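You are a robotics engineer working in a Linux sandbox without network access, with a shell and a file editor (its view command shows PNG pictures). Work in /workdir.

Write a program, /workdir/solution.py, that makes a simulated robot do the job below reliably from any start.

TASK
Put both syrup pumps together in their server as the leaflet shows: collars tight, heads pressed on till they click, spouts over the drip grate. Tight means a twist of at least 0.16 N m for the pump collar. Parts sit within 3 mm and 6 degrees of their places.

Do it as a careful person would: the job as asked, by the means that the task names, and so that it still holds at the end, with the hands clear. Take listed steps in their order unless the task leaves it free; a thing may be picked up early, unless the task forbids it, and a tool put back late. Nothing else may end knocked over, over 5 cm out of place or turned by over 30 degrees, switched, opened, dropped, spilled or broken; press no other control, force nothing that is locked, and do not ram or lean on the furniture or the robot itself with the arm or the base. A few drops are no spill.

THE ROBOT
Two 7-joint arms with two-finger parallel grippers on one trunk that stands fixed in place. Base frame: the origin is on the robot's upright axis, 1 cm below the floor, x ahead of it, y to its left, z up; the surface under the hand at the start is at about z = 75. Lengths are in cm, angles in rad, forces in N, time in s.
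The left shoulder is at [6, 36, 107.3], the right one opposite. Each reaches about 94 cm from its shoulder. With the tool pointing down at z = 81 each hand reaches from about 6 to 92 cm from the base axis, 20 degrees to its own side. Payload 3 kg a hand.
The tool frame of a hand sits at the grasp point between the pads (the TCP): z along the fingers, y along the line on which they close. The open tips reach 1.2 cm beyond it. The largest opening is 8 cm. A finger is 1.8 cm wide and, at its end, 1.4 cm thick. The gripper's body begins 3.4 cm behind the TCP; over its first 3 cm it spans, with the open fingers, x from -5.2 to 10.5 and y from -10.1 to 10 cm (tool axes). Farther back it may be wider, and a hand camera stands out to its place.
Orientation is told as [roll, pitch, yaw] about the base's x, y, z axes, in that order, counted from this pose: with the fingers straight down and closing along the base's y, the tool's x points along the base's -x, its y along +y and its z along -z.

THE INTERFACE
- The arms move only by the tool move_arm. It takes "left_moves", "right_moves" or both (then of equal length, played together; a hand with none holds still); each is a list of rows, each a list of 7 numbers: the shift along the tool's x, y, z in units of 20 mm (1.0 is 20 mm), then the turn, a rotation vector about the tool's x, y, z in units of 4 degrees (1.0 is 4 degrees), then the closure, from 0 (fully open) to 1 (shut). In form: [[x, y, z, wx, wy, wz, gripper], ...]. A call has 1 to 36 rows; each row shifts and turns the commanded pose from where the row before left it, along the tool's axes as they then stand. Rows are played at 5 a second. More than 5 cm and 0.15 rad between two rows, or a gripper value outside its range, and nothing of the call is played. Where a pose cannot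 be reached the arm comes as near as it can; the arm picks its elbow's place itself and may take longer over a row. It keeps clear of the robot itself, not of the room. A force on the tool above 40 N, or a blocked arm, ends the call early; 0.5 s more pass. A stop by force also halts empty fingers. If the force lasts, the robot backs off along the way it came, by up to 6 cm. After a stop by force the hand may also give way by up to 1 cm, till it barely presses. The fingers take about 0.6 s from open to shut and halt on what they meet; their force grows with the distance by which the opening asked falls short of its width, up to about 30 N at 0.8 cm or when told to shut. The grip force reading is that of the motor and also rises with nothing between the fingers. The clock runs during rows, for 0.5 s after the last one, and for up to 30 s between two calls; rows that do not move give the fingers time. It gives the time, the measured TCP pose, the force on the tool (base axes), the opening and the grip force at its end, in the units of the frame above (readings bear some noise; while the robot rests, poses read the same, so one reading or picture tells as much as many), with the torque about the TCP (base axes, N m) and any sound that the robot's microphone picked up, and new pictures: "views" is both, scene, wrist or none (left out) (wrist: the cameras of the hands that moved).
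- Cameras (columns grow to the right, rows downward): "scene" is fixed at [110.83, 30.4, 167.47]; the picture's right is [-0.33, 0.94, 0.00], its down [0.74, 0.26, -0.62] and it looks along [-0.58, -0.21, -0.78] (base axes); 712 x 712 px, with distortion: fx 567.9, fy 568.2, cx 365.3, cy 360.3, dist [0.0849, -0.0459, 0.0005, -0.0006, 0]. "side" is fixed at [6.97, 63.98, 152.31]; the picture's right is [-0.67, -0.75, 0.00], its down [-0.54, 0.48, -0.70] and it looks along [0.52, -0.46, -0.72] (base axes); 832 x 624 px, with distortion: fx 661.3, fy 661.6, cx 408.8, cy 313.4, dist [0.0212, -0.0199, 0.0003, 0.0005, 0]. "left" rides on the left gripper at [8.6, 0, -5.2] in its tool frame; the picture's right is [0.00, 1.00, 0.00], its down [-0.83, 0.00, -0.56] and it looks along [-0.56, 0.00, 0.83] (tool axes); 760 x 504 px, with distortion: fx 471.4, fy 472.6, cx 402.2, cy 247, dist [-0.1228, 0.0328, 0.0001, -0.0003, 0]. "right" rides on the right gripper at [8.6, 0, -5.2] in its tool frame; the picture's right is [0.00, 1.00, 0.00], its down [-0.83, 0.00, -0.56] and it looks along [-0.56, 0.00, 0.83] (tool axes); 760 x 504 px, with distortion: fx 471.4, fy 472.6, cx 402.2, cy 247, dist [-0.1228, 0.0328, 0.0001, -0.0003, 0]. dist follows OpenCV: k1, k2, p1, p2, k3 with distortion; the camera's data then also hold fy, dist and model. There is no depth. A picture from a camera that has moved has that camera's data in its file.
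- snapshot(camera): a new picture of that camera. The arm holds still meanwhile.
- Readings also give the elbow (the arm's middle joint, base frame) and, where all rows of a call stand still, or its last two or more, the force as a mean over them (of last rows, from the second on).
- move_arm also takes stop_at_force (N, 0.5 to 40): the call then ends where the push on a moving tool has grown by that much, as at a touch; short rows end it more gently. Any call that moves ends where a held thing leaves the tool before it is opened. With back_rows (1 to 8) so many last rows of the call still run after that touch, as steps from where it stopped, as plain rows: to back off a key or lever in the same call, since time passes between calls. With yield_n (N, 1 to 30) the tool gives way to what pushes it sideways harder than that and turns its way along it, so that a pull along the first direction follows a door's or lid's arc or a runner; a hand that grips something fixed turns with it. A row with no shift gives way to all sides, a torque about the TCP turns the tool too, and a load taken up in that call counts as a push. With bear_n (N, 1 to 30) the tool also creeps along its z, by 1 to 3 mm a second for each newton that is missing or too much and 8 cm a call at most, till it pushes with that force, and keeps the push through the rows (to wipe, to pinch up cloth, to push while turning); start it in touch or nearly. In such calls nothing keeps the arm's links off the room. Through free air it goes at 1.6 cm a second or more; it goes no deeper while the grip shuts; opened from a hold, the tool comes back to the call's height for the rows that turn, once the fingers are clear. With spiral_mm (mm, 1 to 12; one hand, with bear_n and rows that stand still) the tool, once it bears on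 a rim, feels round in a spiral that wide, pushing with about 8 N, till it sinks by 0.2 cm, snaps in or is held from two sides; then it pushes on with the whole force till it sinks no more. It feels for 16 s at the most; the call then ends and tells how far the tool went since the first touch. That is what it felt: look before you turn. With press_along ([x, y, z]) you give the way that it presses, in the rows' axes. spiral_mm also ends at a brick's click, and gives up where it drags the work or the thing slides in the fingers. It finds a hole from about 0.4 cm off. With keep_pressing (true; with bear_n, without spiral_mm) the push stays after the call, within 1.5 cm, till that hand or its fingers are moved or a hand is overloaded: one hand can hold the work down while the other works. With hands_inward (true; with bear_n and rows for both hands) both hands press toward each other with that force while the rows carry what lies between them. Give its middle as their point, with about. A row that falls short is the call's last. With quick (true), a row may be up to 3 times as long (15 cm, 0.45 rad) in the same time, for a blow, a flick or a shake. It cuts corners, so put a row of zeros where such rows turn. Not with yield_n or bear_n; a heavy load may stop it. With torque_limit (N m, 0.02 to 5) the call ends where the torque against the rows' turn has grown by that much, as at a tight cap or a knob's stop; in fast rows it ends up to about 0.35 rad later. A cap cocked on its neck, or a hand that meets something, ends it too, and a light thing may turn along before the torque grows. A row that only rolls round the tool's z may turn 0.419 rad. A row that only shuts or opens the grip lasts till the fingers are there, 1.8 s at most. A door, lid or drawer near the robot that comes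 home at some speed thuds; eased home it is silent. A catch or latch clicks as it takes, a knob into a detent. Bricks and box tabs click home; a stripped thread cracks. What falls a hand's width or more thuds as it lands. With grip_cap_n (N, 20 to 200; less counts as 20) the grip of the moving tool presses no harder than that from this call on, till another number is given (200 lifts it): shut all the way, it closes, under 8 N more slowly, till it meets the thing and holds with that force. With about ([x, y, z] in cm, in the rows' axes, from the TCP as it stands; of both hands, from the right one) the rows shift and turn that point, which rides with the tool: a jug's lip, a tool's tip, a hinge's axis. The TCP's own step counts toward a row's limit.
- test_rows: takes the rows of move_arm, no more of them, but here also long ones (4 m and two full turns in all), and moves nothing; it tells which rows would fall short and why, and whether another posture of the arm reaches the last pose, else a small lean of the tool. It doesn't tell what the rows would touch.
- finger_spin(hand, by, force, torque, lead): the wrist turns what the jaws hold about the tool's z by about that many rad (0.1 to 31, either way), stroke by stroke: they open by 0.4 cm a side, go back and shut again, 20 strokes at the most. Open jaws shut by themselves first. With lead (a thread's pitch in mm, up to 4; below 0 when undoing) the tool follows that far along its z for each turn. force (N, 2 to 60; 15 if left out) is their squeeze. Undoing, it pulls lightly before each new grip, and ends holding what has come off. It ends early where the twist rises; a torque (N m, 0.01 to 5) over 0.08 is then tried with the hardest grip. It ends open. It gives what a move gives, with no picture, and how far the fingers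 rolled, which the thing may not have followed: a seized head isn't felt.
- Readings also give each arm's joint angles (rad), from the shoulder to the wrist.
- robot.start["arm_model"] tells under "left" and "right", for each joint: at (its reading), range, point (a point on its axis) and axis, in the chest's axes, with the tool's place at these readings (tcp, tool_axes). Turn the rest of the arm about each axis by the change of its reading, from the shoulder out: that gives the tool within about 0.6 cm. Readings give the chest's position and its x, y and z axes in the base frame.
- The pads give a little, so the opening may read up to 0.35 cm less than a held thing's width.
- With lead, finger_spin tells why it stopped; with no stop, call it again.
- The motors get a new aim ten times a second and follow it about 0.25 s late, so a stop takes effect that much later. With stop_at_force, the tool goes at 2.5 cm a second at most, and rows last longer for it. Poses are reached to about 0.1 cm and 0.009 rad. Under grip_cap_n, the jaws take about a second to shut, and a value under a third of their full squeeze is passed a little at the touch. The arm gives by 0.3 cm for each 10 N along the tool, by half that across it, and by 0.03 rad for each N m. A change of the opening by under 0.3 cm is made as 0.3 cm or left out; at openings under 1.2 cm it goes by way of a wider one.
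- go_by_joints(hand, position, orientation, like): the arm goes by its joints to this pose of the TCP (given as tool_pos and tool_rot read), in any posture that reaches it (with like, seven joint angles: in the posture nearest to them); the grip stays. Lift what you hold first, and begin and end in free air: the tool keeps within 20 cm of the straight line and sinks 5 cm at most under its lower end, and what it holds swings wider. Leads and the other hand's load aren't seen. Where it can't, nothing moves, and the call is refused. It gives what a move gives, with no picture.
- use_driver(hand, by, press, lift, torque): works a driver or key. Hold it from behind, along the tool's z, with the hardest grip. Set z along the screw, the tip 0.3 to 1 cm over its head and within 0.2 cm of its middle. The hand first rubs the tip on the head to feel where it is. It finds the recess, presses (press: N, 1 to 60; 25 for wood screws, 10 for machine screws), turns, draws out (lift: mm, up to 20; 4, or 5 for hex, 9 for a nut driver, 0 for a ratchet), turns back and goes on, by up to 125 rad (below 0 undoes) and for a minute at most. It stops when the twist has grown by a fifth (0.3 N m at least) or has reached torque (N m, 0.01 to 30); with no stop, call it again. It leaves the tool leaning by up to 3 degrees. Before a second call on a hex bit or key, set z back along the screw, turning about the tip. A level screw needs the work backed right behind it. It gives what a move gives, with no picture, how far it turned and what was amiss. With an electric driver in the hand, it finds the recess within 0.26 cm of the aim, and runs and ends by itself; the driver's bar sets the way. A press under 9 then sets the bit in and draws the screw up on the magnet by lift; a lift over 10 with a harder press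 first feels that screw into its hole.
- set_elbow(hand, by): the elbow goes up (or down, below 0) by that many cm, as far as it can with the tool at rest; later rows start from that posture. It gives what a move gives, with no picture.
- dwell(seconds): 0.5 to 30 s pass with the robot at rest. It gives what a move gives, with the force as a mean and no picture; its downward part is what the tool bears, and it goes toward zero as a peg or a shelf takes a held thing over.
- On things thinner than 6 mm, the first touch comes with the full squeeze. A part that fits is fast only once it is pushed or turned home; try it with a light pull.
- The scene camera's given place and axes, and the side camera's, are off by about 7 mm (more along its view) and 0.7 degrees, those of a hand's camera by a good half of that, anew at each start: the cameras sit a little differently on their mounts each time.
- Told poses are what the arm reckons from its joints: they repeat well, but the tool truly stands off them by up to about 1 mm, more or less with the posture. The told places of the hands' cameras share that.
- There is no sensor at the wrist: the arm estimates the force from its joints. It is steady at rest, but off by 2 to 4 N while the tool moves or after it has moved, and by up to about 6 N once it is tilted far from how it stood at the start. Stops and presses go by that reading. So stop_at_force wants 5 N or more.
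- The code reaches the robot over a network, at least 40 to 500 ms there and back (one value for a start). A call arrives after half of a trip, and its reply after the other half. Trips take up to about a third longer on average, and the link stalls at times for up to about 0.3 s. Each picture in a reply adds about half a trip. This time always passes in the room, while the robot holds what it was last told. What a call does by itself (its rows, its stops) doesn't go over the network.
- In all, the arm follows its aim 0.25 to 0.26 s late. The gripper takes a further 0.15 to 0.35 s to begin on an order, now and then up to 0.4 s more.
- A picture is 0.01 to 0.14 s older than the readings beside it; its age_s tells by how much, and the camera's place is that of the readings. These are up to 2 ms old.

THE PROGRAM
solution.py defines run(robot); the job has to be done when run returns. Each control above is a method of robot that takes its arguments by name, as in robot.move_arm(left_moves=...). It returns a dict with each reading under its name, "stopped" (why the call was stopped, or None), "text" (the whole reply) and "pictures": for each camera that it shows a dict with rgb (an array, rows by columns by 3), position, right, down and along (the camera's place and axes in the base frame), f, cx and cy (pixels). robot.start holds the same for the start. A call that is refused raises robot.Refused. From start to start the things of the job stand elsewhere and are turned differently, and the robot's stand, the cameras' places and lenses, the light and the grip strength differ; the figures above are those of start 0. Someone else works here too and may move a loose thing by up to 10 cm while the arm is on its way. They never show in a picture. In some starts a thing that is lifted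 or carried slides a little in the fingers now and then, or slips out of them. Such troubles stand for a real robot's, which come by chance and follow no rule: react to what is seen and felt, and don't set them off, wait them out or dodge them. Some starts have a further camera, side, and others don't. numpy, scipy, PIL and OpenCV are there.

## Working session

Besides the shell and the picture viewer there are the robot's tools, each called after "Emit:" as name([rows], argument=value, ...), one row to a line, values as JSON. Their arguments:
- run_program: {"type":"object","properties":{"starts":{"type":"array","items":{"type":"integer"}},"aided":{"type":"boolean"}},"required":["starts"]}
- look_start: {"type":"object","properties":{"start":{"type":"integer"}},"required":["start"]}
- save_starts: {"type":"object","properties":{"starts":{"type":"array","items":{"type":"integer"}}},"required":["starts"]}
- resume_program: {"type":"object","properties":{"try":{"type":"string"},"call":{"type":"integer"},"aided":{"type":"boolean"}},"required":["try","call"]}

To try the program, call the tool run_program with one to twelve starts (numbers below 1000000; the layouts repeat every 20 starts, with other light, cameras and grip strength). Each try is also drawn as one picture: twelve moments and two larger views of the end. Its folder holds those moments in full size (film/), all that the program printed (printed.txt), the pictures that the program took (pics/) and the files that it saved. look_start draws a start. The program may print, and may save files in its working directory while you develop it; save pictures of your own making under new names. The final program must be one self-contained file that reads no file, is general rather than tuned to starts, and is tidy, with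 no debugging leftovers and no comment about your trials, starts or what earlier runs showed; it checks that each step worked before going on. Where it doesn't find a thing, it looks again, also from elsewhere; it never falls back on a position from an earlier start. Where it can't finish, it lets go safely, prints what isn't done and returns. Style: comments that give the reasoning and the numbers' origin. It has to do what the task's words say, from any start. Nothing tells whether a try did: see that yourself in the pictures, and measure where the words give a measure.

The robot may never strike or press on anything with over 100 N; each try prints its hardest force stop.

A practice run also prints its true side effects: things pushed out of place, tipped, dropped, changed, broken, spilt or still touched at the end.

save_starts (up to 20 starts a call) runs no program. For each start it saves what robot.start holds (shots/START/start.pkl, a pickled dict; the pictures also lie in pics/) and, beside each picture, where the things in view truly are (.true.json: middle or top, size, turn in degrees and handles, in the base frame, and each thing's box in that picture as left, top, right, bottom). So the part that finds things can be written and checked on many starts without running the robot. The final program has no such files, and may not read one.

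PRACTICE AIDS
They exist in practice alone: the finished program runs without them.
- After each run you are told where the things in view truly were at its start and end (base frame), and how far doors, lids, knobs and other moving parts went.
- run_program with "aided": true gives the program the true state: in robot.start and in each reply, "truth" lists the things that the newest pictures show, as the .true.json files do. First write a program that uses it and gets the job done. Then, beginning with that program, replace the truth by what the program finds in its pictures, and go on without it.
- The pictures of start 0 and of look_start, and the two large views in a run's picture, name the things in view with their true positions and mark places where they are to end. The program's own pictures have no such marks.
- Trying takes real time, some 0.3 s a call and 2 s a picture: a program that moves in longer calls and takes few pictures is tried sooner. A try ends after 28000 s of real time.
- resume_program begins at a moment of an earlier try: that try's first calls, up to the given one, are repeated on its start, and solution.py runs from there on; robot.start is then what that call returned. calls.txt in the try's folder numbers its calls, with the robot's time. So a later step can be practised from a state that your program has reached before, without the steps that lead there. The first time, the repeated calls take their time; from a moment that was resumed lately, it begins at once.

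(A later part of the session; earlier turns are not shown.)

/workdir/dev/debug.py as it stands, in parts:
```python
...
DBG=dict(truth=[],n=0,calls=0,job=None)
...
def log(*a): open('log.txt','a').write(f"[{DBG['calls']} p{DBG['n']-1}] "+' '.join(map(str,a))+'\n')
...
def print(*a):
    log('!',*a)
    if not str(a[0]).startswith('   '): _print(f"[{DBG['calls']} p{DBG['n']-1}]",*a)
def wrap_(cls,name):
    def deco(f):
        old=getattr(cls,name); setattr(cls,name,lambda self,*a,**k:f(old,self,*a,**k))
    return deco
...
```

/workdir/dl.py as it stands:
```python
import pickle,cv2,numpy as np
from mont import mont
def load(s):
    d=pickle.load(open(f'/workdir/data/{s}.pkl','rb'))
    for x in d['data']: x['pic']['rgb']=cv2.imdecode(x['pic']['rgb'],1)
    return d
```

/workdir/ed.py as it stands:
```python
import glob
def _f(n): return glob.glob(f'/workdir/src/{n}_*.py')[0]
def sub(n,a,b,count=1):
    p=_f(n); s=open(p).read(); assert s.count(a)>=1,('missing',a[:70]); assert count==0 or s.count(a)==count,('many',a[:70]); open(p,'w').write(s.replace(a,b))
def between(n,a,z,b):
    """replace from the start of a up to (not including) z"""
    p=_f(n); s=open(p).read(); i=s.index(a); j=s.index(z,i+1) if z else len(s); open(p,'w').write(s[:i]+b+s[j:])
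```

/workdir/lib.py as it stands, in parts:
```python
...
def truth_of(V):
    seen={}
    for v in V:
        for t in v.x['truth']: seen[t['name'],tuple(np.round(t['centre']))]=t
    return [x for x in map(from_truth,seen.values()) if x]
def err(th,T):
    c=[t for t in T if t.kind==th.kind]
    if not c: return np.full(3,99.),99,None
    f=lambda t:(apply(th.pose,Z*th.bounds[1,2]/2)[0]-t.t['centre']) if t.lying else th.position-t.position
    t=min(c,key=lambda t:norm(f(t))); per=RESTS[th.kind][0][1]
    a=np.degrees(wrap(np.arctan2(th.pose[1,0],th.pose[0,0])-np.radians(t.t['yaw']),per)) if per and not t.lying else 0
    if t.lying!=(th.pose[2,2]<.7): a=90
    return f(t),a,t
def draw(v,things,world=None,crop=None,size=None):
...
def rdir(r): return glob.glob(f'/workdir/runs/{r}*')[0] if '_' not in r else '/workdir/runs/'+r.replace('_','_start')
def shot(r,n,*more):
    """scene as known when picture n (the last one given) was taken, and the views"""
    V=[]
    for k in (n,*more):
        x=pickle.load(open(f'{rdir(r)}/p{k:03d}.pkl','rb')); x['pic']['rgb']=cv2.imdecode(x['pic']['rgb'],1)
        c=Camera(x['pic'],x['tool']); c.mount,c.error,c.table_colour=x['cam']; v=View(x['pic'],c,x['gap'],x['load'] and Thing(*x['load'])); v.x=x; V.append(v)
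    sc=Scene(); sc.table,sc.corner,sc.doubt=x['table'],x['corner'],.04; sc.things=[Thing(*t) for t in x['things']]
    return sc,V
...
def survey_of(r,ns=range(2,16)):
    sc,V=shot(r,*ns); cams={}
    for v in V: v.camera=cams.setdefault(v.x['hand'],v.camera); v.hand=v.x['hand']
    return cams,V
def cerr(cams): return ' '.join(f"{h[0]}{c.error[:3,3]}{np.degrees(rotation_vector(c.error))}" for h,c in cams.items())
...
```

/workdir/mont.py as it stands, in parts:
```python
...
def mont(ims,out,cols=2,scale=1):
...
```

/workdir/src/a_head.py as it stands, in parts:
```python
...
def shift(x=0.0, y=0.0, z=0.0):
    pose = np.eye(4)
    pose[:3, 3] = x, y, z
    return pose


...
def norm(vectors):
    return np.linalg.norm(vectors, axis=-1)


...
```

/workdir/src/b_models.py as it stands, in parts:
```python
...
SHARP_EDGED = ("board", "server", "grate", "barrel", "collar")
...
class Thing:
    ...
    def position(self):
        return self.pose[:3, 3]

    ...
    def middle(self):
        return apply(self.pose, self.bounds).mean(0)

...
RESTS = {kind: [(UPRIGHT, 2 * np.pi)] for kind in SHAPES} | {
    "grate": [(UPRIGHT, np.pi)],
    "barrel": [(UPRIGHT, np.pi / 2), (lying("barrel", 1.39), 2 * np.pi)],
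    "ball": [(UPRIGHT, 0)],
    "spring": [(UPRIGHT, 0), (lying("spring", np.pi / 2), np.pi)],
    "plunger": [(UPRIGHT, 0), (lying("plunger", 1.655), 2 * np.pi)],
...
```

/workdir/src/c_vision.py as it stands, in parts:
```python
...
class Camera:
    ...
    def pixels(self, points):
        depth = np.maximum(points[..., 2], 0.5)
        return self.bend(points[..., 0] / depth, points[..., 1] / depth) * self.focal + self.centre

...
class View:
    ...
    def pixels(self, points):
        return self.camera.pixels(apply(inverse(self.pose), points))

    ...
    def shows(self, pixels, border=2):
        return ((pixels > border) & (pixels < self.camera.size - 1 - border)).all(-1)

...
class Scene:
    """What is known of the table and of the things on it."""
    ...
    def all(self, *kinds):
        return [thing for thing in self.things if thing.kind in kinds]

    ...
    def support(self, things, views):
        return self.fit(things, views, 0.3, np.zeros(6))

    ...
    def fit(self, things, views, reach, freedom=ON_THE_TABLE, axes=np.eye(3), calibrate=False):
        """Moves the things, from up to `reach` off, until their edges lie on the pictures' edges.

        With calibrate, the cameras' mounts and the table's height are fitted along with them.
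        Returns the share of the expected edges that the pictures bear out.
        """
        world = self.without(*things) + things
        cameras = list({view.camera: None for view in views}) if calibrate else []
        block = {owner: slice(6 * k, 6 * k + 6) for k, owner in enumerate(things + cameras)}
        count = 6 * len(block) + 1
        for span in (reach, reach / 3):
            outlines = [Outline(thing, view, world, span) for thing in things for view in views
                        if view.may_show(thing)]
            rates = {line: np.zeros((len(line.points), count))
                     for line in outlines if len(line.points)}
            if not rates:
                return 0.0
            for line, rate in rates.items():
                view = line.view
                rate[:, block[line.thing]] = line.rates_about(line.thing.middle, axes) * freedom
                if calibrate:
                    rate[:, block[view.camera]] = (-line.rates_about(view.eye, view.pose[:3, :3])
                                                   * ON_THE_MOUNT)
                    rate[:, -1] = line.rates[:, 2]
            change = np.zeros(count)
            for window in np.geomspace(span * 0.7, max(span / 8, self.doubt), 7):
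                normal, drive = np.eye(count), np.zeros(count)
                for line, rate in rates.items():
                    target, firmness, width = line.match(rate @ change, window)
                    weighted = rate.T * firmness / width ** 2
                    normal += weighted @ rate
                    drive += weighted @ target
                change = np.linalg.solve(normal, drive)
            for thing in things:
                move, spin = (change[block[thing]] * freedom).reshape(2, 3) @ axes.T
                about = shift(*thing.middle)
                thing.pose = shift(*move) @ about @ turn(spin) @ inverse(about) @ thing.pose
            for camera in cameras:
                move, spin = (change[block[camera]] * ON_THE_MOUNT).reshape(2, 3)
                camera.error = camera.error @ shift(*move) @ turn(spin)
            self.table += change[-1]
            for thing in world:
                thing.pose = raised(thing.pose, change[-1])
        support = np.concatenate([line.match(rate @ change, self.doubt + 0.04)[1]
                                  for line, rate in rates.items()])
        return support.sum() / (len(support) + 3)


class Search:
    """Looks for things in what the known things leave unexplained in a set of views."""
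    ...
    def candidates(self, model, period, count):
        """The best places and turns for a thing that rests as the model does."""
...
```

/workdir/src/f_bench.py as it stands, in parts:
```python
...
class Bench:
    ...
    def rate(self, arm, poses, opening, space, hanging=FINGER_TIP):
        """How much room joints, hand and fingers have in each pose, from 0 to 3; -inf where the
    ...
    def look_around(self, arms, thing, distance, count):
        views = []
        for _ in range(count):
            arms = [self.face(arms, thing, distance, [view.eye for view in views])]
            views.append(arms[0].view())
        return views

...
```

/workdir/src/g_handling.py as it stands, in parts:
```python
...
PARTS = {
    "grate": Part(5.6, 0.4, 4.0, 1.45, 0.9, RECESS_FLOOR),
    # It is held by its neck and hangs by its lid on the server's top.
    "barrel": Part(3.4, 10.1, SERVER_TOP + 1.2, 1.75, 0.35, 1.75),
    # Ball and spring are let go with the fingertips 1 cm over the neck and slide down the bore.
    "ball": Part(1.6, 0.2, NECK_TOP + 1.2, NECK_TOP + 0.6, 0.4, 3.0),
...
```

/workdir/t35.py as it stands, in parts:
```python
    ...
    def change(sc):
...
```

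View /workdir/v/a.png

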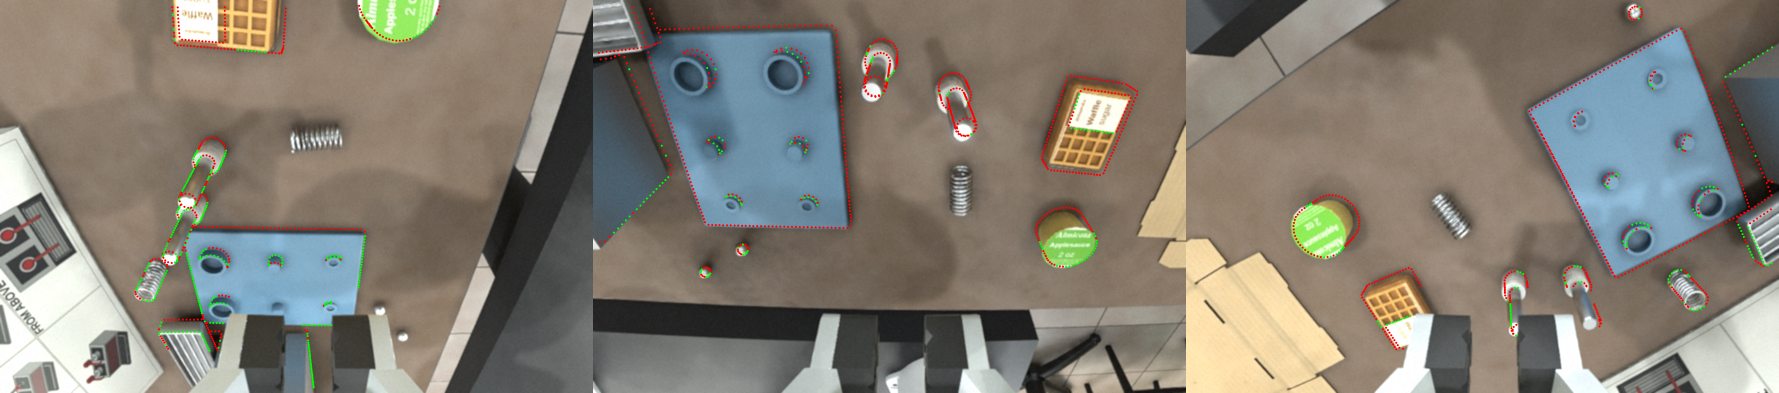

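```bash
cd /workdir && sed -n '/def calibrate/,/def find_again/p' src/c_vision.py; grep -n "ON_THE_MOUNT\b" src/*.py | head -3; grep -n "^ON_THE\|^SIDEWAYS" -B2 src/c_vision.py; cat t68.py; sed -n '/^def survey_of/,$p' lib.py
```

```text
    def calibrate(self, views):
        """Fits the cameras' mounts and the table's height to the large things in the views."""
        self.find_table(views)
        self.doubt = 0.4  # as the robot's description says, and a tenth of that after the fit
        self.find_missing(views, ("board", "server", "leaflet", "grate", "barrel"))
        self.doubt = 0.04
        for reach in (1.5, 0.5):
            self.fit(self.all(*SHARP_EDGED), views, reach, calibrate=True)
        self.things = self.all(*SURROUNDINGS)
        self.find_missing(views)
        self.fit(self.all(*SHARP_EDGED), views, 0.4, calibrate=True)

    def missing(self):
        return [kind for kind, count in COUNTS.items() if len(self.all(kind)) < count]

    def find_missing(self, views, kinds=None):
        search = Search(self, views)
        for kind in kinds or self.missing():
            search.find(kind, COUNTS[kind] - len(self.all(kind)))

    def find_again(self, thing, views, *area):
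src/c_vision.py:211:ON_THE_MOUNT = (0.4, 0.4, 0.4, 0.007, 0.007, 0.007)
src/c_vision.py:361:                                                   * ON_THE_MOUNT)
src/c_vision.py:377:                move, spin = (change[block[camera]] * ON_THE_MOUNT).reshape(2, 3)
206-
207-# How far a pose may be off before the fit, as shifts along and turns about x, y and z.
208:ON_THE_TABLE = (0.5, 0.5, 0, 0, 0, 0.1)
209:SIDEWAYS = (0.1, 0.1, 0, 0, 0, 0)
210-UP_AND_DOWN = (0, 0, 0.5, 0, 0, 0)
211:ON_THE_MOUNT = (0.4, 0.4, 0.4, 0.007, 0.007, 0.007)
from lib import *
import sys,time
REC=[]
old=Search.find
def find(self,kind,count=1,solids=None):
    global is_convincing
    seen=[]; oc=Search.candidates; of=Scene.fit
    def cand(s,*a):
        for sc_,th in oc(s,*a): seen.append([sc_,None,th]); yield sc_,th
    def fit(s,things,*a,**k):
        r=of(s,things,*a,**k); seen[-1][1]=r; return r
    Search.candidates,Scene.fit=cand,fit
    try: f=old(self,kind,count,solids)
    finally: Search.candidates,Scene.fit=oc,of
    REC.append((kind,seen,f)); return f
Search.find=find
for r in sys.argv[1:]:
    cams,V=survey_of(r); T=truth_of(V); REC.clear()
    for c in cams.values(): c.error=np.eye(4); c.table_colour=np.zeros(4,np.float32)
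    sc=Scene(); sc.calibrate(V); weak=[]; false=[]
    for n,(kind,seen,f) in enumerate(REC):
        if kind in SOFT: continue
        for a,b,th in seen:
            if th in f: weak.append((round(float(a*b),2),round(float(b),2),kind+'1'*(n<5)))
            elif all(norm(th.middle-o.middle)>max(2,o.radius) for o in f): false.append((round(float(a*b),2),round(float(b),2),kind+'1'*(n<5)))
    print(r,'missing',sc.missing(),'wrong',[(t.kind,t.position) for t in sc.things if T and t.kind not in('leaflet',*SURROUNDINGS) and (norm(err(t,T)[0][:2])>1 or abs(err(t,T)[1])>20)],'weak',*sorted(weak)[:2],min(weak,key=lambda e:e[1]),'false',max(false),flush=True)
def survey_of(r,ns=range(2,16)):
    sc,V=shot(r,*ns); cams={}
    for v in V: v.camera=cams.setdefault(v.x['hand'],v.camera); v.hand=v.x['hand']
    return cams,V
def cerr(cams): return ' '.join(f"{h[0]}{c.error[:3,3]}{np.degrees(rotation_vector(c.error))}" for h,c in cams.items())
def first(r):
    """scene after the survey of a run, with the survey's views"""
    sc,V=shot(r,*range(2,16),16); V=V[:-1]; st=pickle.load(open(sorted(glob.glob(rdir(r)+'/state*.pkl'),key=lambda f:(len(f),f))[0],'rb')); sc.things=[Thing(*t) for t in st['things']]
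    for v in V: v.camera.error,v.camera.table_colour=st['cams'][v.x['hand']=='right'][:2]
    return sc,V
```

```bash
cd /workdir && for r in 041 042 048 049; do for f in runs/${r}_*/log.txt; do python3 - "$f" <<'E'
import sys,re,numpy as np
L=open(sys.argv[1]).read().splitlines(); E={'left':[0],'right':[0]}
for l in L:
    m=re.search(r'\] pick \w+ (\w+)',l)
    if m: h=m[1]
    m=re.search(r'picked \w+ \[([^\]]+)\]',l)
    if m: E[h].append(np.hypot(*np.array(m[1].split(),float)[:2]))
print(sys.argv[1][5:17].replace('start',''),*['%.2f'%max(v) for v in E.values()],end=' | ')
E
done; done
```

```text
041_100 0.19 0.11 | 041_101 0.00 0.00 | 041_102 0.26 0.10 | 041_103 0.08 0.14 | 041_104 0.12 0.09 | 041_105 0.09 0.15 | 041_106 0.16 0.21 | 041_107 0.21 1.15 | 041_108 0.11 0.12 | 041_109 0.19 0.25 | 042_110 0.18 0.17 | 042_111 0.16 0.00 | 042_112 0.13 0.09 | 042_113 0.19 0.00 | 042_114 0.19 0.09 | 042_115 0.08 0.32 | 042_116 0.18 0.10 | 042_117 0.20 0.08 | 042_118 0.12 0.13 | 042_119 0.15 0.05 | 048_101 0.21 0.18 | 048_111 0.32 0.00 | 048_113 0.10 0.14 | 048_114 0.16 0.17 | 048_116 0.22 0.11 | 048_117 0.20 0.18 | 049_120 0.09 0.07 | 049_121 0.11 0.33 | 049_122 0.16 0.10 | 049_123 0.14 0.15 | 049_124 0.17 0.09 | 049_125 0.21 0.10 | 049_126 0.17 0.12 | 049_127 0.13 0.23 | 049_128 0.09 0.10 | 049_129 0.12 0.15 | 
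```

```bash
cd /workdir && grep -n "^SHARP_EDGED" src/*.py; cat > t78.py <<'E'
from lib import *
import sys,time
def q(sc,V,T):
    S=sc.all(*SHARP_EDGED); e=[norm(err(t,T)[0][:2]) for t in sc.all(*PARTS) if not t.lies]
    return ' '.join('%.2f'%sc.support(S,[v for v in V if v.hand==h]) for h in('left','right'))+' e%.2f z%+.2f'%(max(e),sc.table-min(t.position[2] for t in T if t.kind=='server'))
def state(r):
    cams,V=survey_of(r); st=pickle.load(open(sorted(glob.glob(rdir(r)+'/state*.pkl'),key=lambda f:(len(f),f))[0],'rb'))
    sc=Scene(); sc.table,sc.corner,sc.doubt=st['table'],st['corner'],.04; sc.things=[Thing(*t) for t in st['things']]
    for h,c in cams.items(): c.error,c.table_colour=st['cams'][h=='right'][:2]
    return cams,V,sc,truth_of(V)
if __name__=='__main__':
  for r in sys.argv[1:]:
    cams,V,sc,T=state(r); print(r,q(sc,V,T),cerr(cams))
    for reach in (1.5,.5,.5,.5):
        t0=time.time(); sc.fit(sc.all(*SHARP_EDGED),V,reach,calibrate=True); t0=time.time()-t0; print('   ',reach,q(sc,V,T),cerr(cams),round(t0,1),flush=True)
E
python3 t78.py 049_121 042_115 049_124 | cut -c1-170
```

```text
src/b_models.py:162:SHARP_EDGED = ("board", "server", "grate", "barrel", "collar")
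049_121 0.70 0.59 e0.34 z-0.13 l[ 0.23  0.15 -0.  ][-0.29 -0.37 -0.27] r[-0.16  0.07 -0.02][ 0.41  0.07 -0.29]
    1.5 0.69 0.59 e0.34 z-0.14 l[ 0.24  0.15 -0.  ][-0.29 -0.38 -0.27] r[-0.15  0.07 -0.01][ 0.41  0.08 -0.28] 0.7
    0.5 0.70 0.59 e0.34 z-0.13 l[ 0.23  0.15 -0.  ][-0.29 -0.37 -0.27] r[-0.16  0.08 -0.02][ 0.41  0.07 -0.29] 0.6
    0.5 0.70 0.59 e0.34 z-0.13 l[ 0.23  0.15 -0.  ][-0.29 -0.37 -0.27] r[-0.16  0.07 -0.02][ 0.41  0.07 -0.29] 0.6
    0.5 0.70 0.59 e0.34 z-0.13 l[ 0.23  0.15 -0.  ][-0.29 -0.37 -0.27] r[-0.16  0.08 -0.02][ 0.41  0.07 -0.29] 0.7
042_115 0.72 0.55 e0.23 z+0.07 l[-0.33  0.23 -0.37][ 0.03 -0.19  0.07] r[ 0.35 -0.32  0.01][-0.05  0.13 -0.05]
    1.5 0.72 0.55 e0.23 z+0.07 l[-0.32  0.24 -0.36][ 0.04 -0.2   0.05] r[ 0.36 -0.36  0.01][-0.08  0.06 -0.08] 0.9
    0.5 0.72 0.55 e0.23 z+0.07 l[-0.33  0.23 -0.37][ 0.03 -0.19  0.07] r[ 0.35 -0.33  0.01][-0.06  0.11 -0.05] 1.0
    0.5 0.72 0.56 e0.23 z+0.07 l[-0.33  0.23 -0.37][ 0.03 -0.19  0.07] r[ 0.35 -0.33  0.01][-0.06  0.11 -0.05] 0.8
    0.5 0.72 0.55 e0.23 z+0.07 l[-0.33  0.23 -0.37][ 0.03 -0.19  0.07] r[ 0.35 -0.32  0.01][-0.06  0.11 -0.05] 0.7
049_124 0.74 0.58 e0.13 z-0.13 l[-0.41 -0.04 -0.02][-0.07 -0.    0.06] r[-0.1  -0.21  0.61][ 0.1   0.1  -0.51]
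    1.5 0.74 0.58 e0.13 z-0.12 l[-0.4  -0.05 -0.02][-0.07 -0.01  0.06] r[-0.11 -0.18  0.62][ 0.13  0.11 -0.51] 0.8
    0.5 0.74 0.58 e0.13 z-0.13 l[-0.41 -0.05 -0.02][-0.07 -0.    0.06] r[-0.1  -0.21  0.61][ 0.1   0.1  -0.51] 0.8
    0.5 0.74 0.58 e0.13 z-0.13 l[-0.41 -0.04 -0.02][-0.07 -0.    0.06] r[-0.1  -0.2   0.61][ 0.1   0.1  -0.51] 0.7
    0.5 0.74 0.58 e0.13 z-0.13 l[-0.41 -0.04 -0.02][-0.07 -0.    0.06] r[-0.1  -0.21  0.61][ 0.1   0.1  -0.51] 0.8
```

```bash
cd /workdir && cat > t79.py <<'E'
from t78 import *
r='049_121'
cams,V,sc,T=state(r); W=shot(r,22,23,24)[1]
for v in W: v.camera=cams[v.x['hand']]; v.hand=v.x['hand']
def sp():
    s=Thing('spring',shift(43.2,-35.1,sc.table)@shift(*-Thing('spring',RESTS['spring'][1][0]).middle[:2])@RESTS['spring'][1][0]); o=[]
    S=Search(sc,W,(43,-35),(5,5))
    for score,th in S.candidates(Thing('spring',RESTS['spring'][1][0]),RESTS['spring'][1][1],1): o+=[round(float(score),2),round(float(sc.fit([th],W,.8)),2)]
    return o
print(q(sc,V,T),cerr(cams),sp())
for reach in(.8,.4): sc.fit(sc.all(*SHARP_EDGED,'plunger','ball','head'),V,reach,calibrate=True)
print('all',q(sc,V,T),cerr(cams),sp())
cams,V,sc,T=state(r)
for v in W: v.camera=cams[v.x['hand']]
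for reach in(1,.4): sc.fit(sc.all(*SHARP_EDGED),V+W,reach,calibrate=True)
print('more',q(sc,V,T),cerr(cams),sp())
cams,V,sc,T=state(r)
mont([draw(v,sc.all(*SHARP_EDGED),sc.things) for v in V[7:]],'v/a.png',4,.2)
E
python3 t79.py | cut -c1-170
```

```text
0.70 0.59 e0.34 z-0.13 l[ 0.23  0.15 -0.  ][-0.29 -0.37 -0.27] r[-0.16  0.07 -0.02][ 0.41  0.07 -0.29] [0.23, 0.19]
all 0.69 0.59 e0.34 z-0.12 l[ 0.22  0.16 -0.03][-0.28 -0.35 -0.26] r[-0.12  0.08 -0.02][ 0.41  0.06 -0.27] [0.23, 0.2]
more 0.68 0.54 e0.34 z-0.07 l[ 0.24  0.15 -0.07][-0.31 -0.4  -0.24] r[ 0.15 -0.05 -0.11][ 0.29 -0.13 -0.18] [0.25, 0.24]
```

View /workdir/v/a.png

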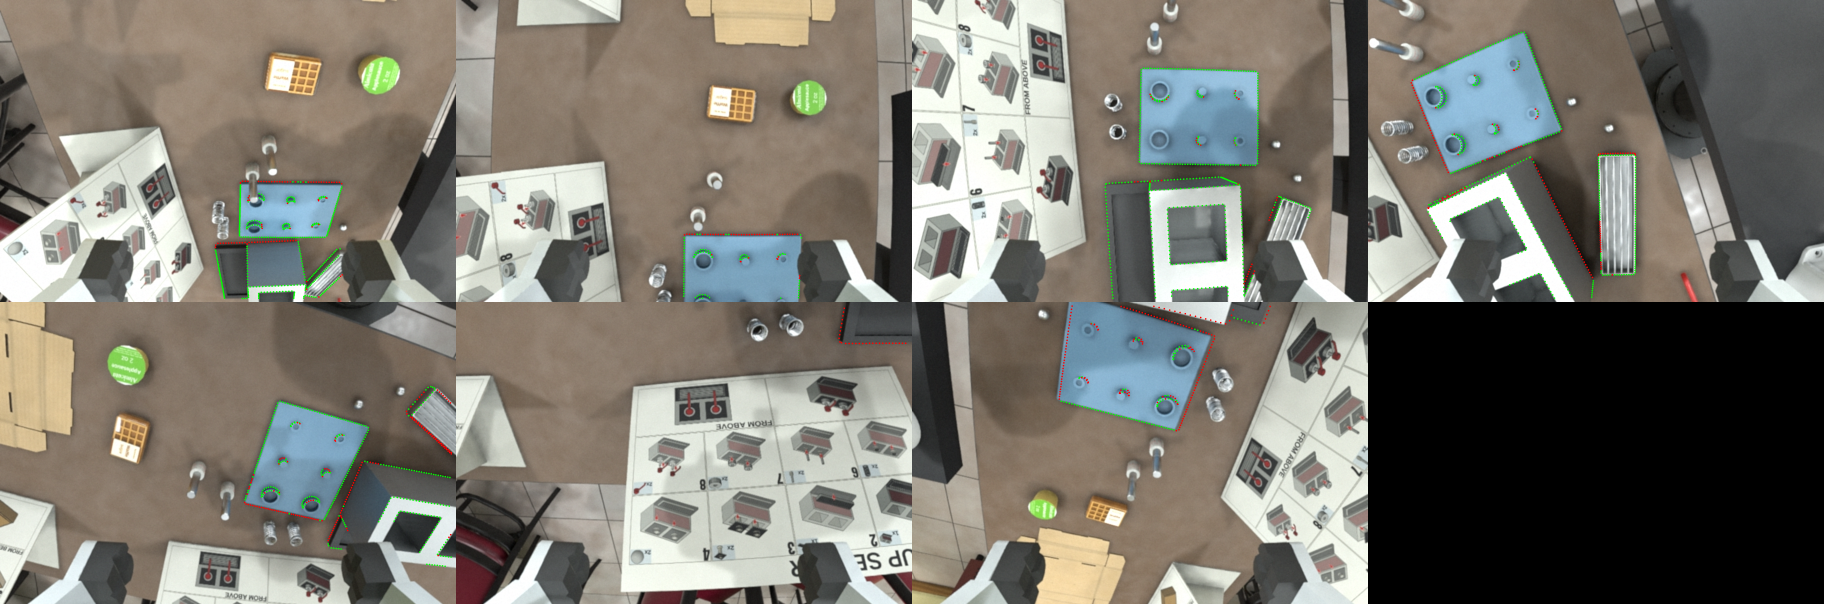

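```bash
cd /workdir && sed -n '/^class Camera/,/def pixels/p' src/c_vision.py; cat > t80.py <<'E'
from t78 import *
for r in sys.argv[1:]:
    for h in('left','right'):
        cams,V,sc,T=state(r); W=shot(r,22,23,24)[1] if r=='049_121' else []
        for v in W: v.camera=cams[v.x['hand']]; v.hand=v.x['hand']
        U=[v for v in V+W if v.hand==h]; S=sc.all('board','server','barrel','collar'); s0=sc.support(S,U)
        for reach in(1,.5,.4): sc.fit(S,U,reach,calibrate=True)
        print(r,h,'%.2f -> %.2f'%(s0,sc.support(S,U)),cerr({h:cams[h]}),*[err(t,T)[0] for t in sc.all('board','server')],[round(float(sc.support(S,[v])),2) for v in U])
E
python3 t80.py 049_121 042_115 049_127 | cut -c1-220
```

```text
class Camera:
    """A hand's camera: its lens, how it truly sits on its mount, and how it sees the table."""

    def __init__(self, picture, tool):
        self.focal = np.array([picture["f"], picture.get("fy", picture["f"])])
        self.centre = np.array([picture["cx"], picture["cy"]])
        self.distortion = np.array(picture.get("dist", np.zeros(5)), float)
        self.size = np.array(picture["rgb"].shape[1::-1])
        self.mount = inverse(tool) @ told_pose(picture)
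        self.error = np.eye(4)
        self.table_colour = np.zeros(4, np.float32)

    def bend(self, x, y):
        k1, k2, p1, p2, k3 = self.distortion
        square = x * x + y * y
        gain = 1 + square * (k1 + square * (k2 + square * k3))
        return np.stack([x * gain + 2 * p1 * x * y + p2 * (square + 2 * x * x),
                         y * gain + 2 * p2 * x * y + p1 * (square + 2 * y * y)], -1)

    def pixels(self, points):
049_121 left 0.71 -> 0.71 l[ 0.22  0.19 -0.12][-0.31 -0.37 -0.28] [ 0.26  0.19 -0.01] [ 0.1   0.15 -0.01] [0.66, 0.74, 0.66, 0.71, 0.76, 0.67, 0.75]
049_121 right 0.49 -> 0.62 r[ 0.22 -0.04 -0.22][ 0.24 -0.12 -0.41] [-0.01  0.32  0.02] [-0.13  0.27  0.02] [0.67, 0.35, 0.73, 0.65, 0.56, 0.4, 0.48, 0.51, 0.68, 0.6]
042_115 left 0.72 -> 0.73 l[-0.32  0.19 -0.29][ 0.01 -0.2   0.08] [ 0.07 -0.24  0.  ] [ 0.06 -0.02  0.  ] [0.72, 0.75, 0.75, 0.62, 0.71, 0.74, 0.75]
042_115 right 0.55 -> 0.62 r[ 0.27 -0.55  0.52][-0.1  -0.02  0.19] [ 0.16 -0.34 -0.44] [ 0.31 -0.33 -0.44] [0.51, 0.52, 0.73, 0.63, 0.59, 0.55, 0.68]
049_127 left 0.73 -> 0.74 l[ 0.08  0.32 -0.61][ 0.3  -0.04  0.07] [ 0.21 -0.23  0.05] [ 0.03 -0.    0.05] [0.73, 0.68, 0.84, 0.65, 0.67, 0.81, 0.76]
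049_127 right 0.64 -> 0.65 r[-0.18 -0.06  0.76][ 0.06  0.07 -0.5 ] [-0.   -0.06 -0.06] [-0.02  0.01 -0.06] [0.68, 0.67, 0.66, 0.59, 0.58, 0.71, 0.69]
```

```bash
cd /workdir && sed -n '/^class View/,/def shows/p' src/c_vision.py; grep -n "def rates_about" -A6 src/c_vision.py; grep -n "def told_pose" -A6 src/c_vision.py
```

```text
class View:
    """One picture with the pose of the camera, and of the fingers and their load in it."""

    SCALE = np.float32(4096)  # the figures are kept in 16 bits

    def __init__(self, picture, camera, gap, load=None):
        self.rgb, self.camera, self.told = picture["rgb"], camera, told_pose(picture)
        self.tool = self.told @ inverse(camera.mount)
        self.in_hand = [Thing("fingers", self.tool, fingers(gap, 0.2))]
        if load:
            self.in_hand.append(Thing(load.kind, self.tool @ load.pose))
        self.figures = {}

    @property
    def pose(self):
        return self.told @ self.camera.error

    @property
    def eye(self):
        return self.pose[:3, 3]

    def pixels(self, points):
        return self.camera.pixels(apply(inverse(self.pose), points))

    def rays(self, pixels):
        return self.camera.rays(pixels) @ self.pose[:3, :3].T

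    def shows(self, pixels, border=2):
202:    def rates_about(self, centre, axes):
203-        """The edges' movement for shifts along, and turns about, these axes through the centre."""
204-        return np.c_[self.rates @ axes, np.cross(self.points - centre, self.rates) @ axes]
205-
206-
207-# How far a pose may be off before the fit, as shifts along and turns about x, y and z.
208-ON_THE_TABLE = (0.5, 0.5, 0, 0, 0, 0.1)
83:def told_pose(picture):
84-    axes = np.transpose([picture["right"], picture["down"], picture["along"]])
85-    return shift(*picture["position"]) @ turn(rotation_vector(axes))
86-
87-
88-class View:
89-    """One picture with the pose of the camera, and of the fingers and their load in it."""
```

```bash
cd /workdir && cat > e16.py <<'E'
from ed import *
sub('c','''        self.figures = {}

    @property
    def pose(self):
        return self.told @ self.camera.error
''','''        self.figures = {}
        self.offset = np.zeros(3)  # how far the arm truly stood off its told pose

    @property
    def pose(self):
        return shift(*self.offset) @ self.told @ self.camera.error
''')
sub('c','''        With calibrate, the cameras' mounts and the table's height are fitted along with them.
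''','''        With calibrate, the cameras' mounts and the table's height are fitted along with them, and
        an offset for each view, since the arms' own errors would else be blamed on the mounts.
''')
sub('c','''        block = {owner: slice(6 * k, 6 * k + 6) for k, owner in enumerate(things + cameras)}
''','''        arms = [tuple(view for view in views if view.camera is camera) for camera in cameras]
        # Part of an offset is common to all views of an arm, and part changes with its posture.
        groups = {arm: ARM_ERROR for arm in arms} | {(view,): VIEW_ERROR for arm in arms for view in arm}
        block = {owner: slice(6 * k, 6 * k + 6) for k, owner in enumerate([*things, *cameras, *groups])}
''')
sub('c','''                    rate[:, -1] = line.rates[:, 2]
''','''                    rate[:, -1] = line.rates[:, 2]
                for group, error in groups.items():
                    if view in group:
                        rate[:, block[group]][:, :3] = -line.rates * error
''')
sub('c','''            self.table += change[-1]
''','''            for group, error in groups.items():
                for view in group:
                    view.offset += change[block[group]][:3] * error
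            self.table += change[-1]
''')
sub('c','''ON_THE_MOUNT = (0.4, 0.4, 0.4, 0.007, 0.007, 0.007)
''','''ON_THE_MOUNT = (0.4, 0.4, 0.4, 0.007, 0.007, 0.007)
ARM_ERROR = np.array([0.1, 0.1, 0])
VIEW_ERROR = np.array([0.0, 0.0, 0])
''')
E
cp src/c_vision.py /tmp/c_vision_before.py; python3 e16.py; cat > t81.py <<'E'
from t78 import *
import lib
VAR=[((0,0,0),(0,0,0)),((.1,.1,0),(0,0,0)),((.03,.03,0),(0,0,0)),((.03,.03,0),(.01,.01,.005)),((.1,.1,0),(.05,.05,.02))]
for r in sys.argv[1:]:
    n=len(glob.glob(rdir(r)+'/p[0-9]*.pkl')); H=[]
    for k in range(16,min(n,100)):
        s,(v,)=shot(r,k); v.hand=v.x['hand']
        if v.x['load']: continue
        T=[t for t in truth_of([v]) if t.kind in('server','board','collar','barrel') and not t.lying and t.position[2]<s.table+.5 and v.shows(v.pixels(t.middle),40).all() and norm(t.middle-v.eye)<48]
        if T and sum(h[1].hand==v.hand for h in H)<14: H.append((s,v,min(T,key=lambda t:norm(t.middle-v.eye)-t.radius)))
    out=[]
    for a,b in VAR:
        lib.ARM_ERROR[:]=a; lib.VIEW_ERROR[:]=b
        cams,V,sc,T=state(r)
        for reach in(1,.5,.4): sc.fit(sc.all(*SHARP_EDGED),V,reach,calibrate=True)
        E={'left':[],'right':[]}
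        for s,v,t in H:
            v.camera=cams[v.hand]; m=min(s.all(t.kind),key=lambda x:norm(x.position-t.position)); m.pose=t.pose.copy(); m.pose[2,3]=sc.table
            if s.fit([m],[v],.6,(.5,.5,0,0,0,0))>.25: E[v.hand].append((m.position-t.position)[:2])
        out.append(' '.join('%3d/%3d'%(1000*np.sqrt((np.array(e)**2).sum(1).mean()),1000*np.sqrt(np.var(e,0).sum())) if len(e)>2 else '  -/  -' for e in E.values())+' z%+3d'%(100*(sc.table-min(t.position[2] for t in T if t.kind=='server'))))
    print(r,' | '.join(out),flush=True)
E
(OMP_NUM_THREADS=1 python3 t81.py 049_121 042_115 049_127 041_102 041_106 041_109 049_120 > /tmp/a.txt 2>&1 & OMP_NUM_THREADS=1 python3 t81.py 049_122 049_123 049_124 049_125 049_126 049_128 049_129 > /tmp/b.txt 2>&1; wait); cat /tmp/a.txt /tmp/b.txt | cut -c1-200 | tail -20
```

```text
049_121 206/ 63 303/239 z-13 | 181/ 55 261/109 z +0 | 181/ 55 261/109 z +0 | 180/ 65 289/128 z +4 | 183/ 85 291/131 z +4
042_115 100/ 86 270/258 z +7 | 112/ 93 216/190 z -5 | 113/ 93 216/190 z -5 | 125/106 260/237 z -8 | 137/117 320/299 z +7
049_127  96/ 92 134/130 z -1 | 104/ 99 110/106 z +0 | 104/ 99 110/106 z +0 | 113/108 156/150 z +0 | 122/116 158/151 z +6
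041_102  89/ 72 101/ 99 z -7 |  82/ 65 102/ 95 z -2 |  82/ 65 101/ 94 z -2 |  98/ 80 208/197 z -8 | 112/ 90 268/254 z -3
041_106  92/ 44 179/172 z -7 |  92/ 44 179/172 z -8 |  92/ 44 178/171 z -8 |  89/ 37 138/132 z +0 | 101/ 45 171/158 z +7
041_109 148/ 83 213/198 z +3 | 137/ 71 188/116 z +7 | 137/ 71 187/116 z +7 | 137/ 78 165/111 z +3 | 139/ 83 164/126 z +4
049_120  93/ 79  66/ 56 z -5 |  94/ 79  65/ 54 z -4 |  93/ 79  65/ 54 z -4 | 100/ 88  91/ 82 z -5 | 112/100 113/106 z +1
049_122  81/ 79 116/109 z-12 |  80/ 77 153/146 z -8 |  80/ 77 153/147 z -8 |  74/ 70 247/240 z-10 |  76/ 74 272/264 z -6
049_123  88/ 76 139/108 z-20 |  89/ 77 145/112 z-24 |  90/ 77 145/112 z-24 | 106/ 91 165/127 z-23 | 111/102 200/158 z-13
049_124 108/ 79 117/103 z-12 | 102/ 72 248/199 z-10 | 102/ 72 248/198 z-10 | 111/ 83 228/179 z-10 | 107/ 85 172/146 z -2
049_125  87/ 76 122/121 z-13 |  86/ 76 135/133 z-15 |  86/ 75 135/133 z-15 |  86/ 78 110/108 z -6 |  95/ 85 137/136 z +3
049_126  78/ 66  69/ 65 z-10 |  69/ 54 153/145 z -2 |  69/ 54 154/146 z -2 |  76/ 59 125/114 z +0 |  73/ 55 151/138 z +3
049_128 227/223 105/101 z +0 | 227/224 108/104 z +2 | 227/224 108/104 z +2 | 242/239 129/127 z +5 | 244/240 169/167 z +9
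049_129  76/ 73 136/ 89 z-13 |  77/ 74 221/161 z -9 |  77/ 74 222/162 z -9 |  79/ 77 213/165 z-10 | 141/137 210/161 z -3
```

```bash
cd /workdir && cat build.py | head -30; cat > dev/x12.py <<'E'
@wrap_(Bench,'find_everything')
def _(old,self):
    old(self)
    for arm in self.arms[::-1]:
        log('cal',arm.hand,DBG['n'])
        for d in(24,38): self.look_around([arm],self.scene.server,d,3)
        for t in self.scene.all('board','collar')[:2]:
            try: self.look_around([arm],t,20,3)
            except Failed: pass
E
python3 build.py until=grate extra=dev/x12.py
```

```text
import glob,sys
# build.py final | build.py [until=kind] [resume=statefile] [extra=file]
s=''.join(open(f).read() for f in sorted(glob.glob('/workdir/src/*.py')))
if 'final' not in sys.argv:
    o=dict(a.split('=') for a in sys.argv[1:])
    s+=f"\nUNTIL={o.get('until')!r}\nRESUME={open(o['resume'],'rb').read() if 'resume' in o else None!r}\n"+open('/workdir/dev/debug.py').read()+(open(o['extra']).read() if 'extra' in o else '')
open('/workdir/solution.py','w').write(s); compile(s,'s','exec')
```

```bash
cd /workdir && ls runs | tail -2 && grep -n "^UNTIL" solution.py && tail -11 solution.py && grep -n "ARM_ERROR" solution.py
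```

```text
049_start128
049_start129
2371:UNTIL='grate'
    q=self.reading('joint angles')[2]; old(self,poses)
    if len(poses)>9 and self.load: log('  q3',q,self.reading('joint angles')[2],(self.pose-poses[-1])[:3,3])
@wrap_(Bench,'find_everything')
def _(old,self):
    old(self)
    for arm in self.arms[::-1]:
        log('cal',arm.hand,DBG['n'])
        for d in(24,38): self.look_around([arm],self.scene.server,d,3)
        for t in self.scene.all('board','collar')[:2]:
            try: self.look_around([arm],t,20,3)
            except Failed: pass
604:ARM_ERROR = np.array([0.1, 0.1, 0])
744:        groups = {arm: ARM_ERROR for arm in arms} | {(view,): VIEW_ERROR for arm in arms for view in arm}
```

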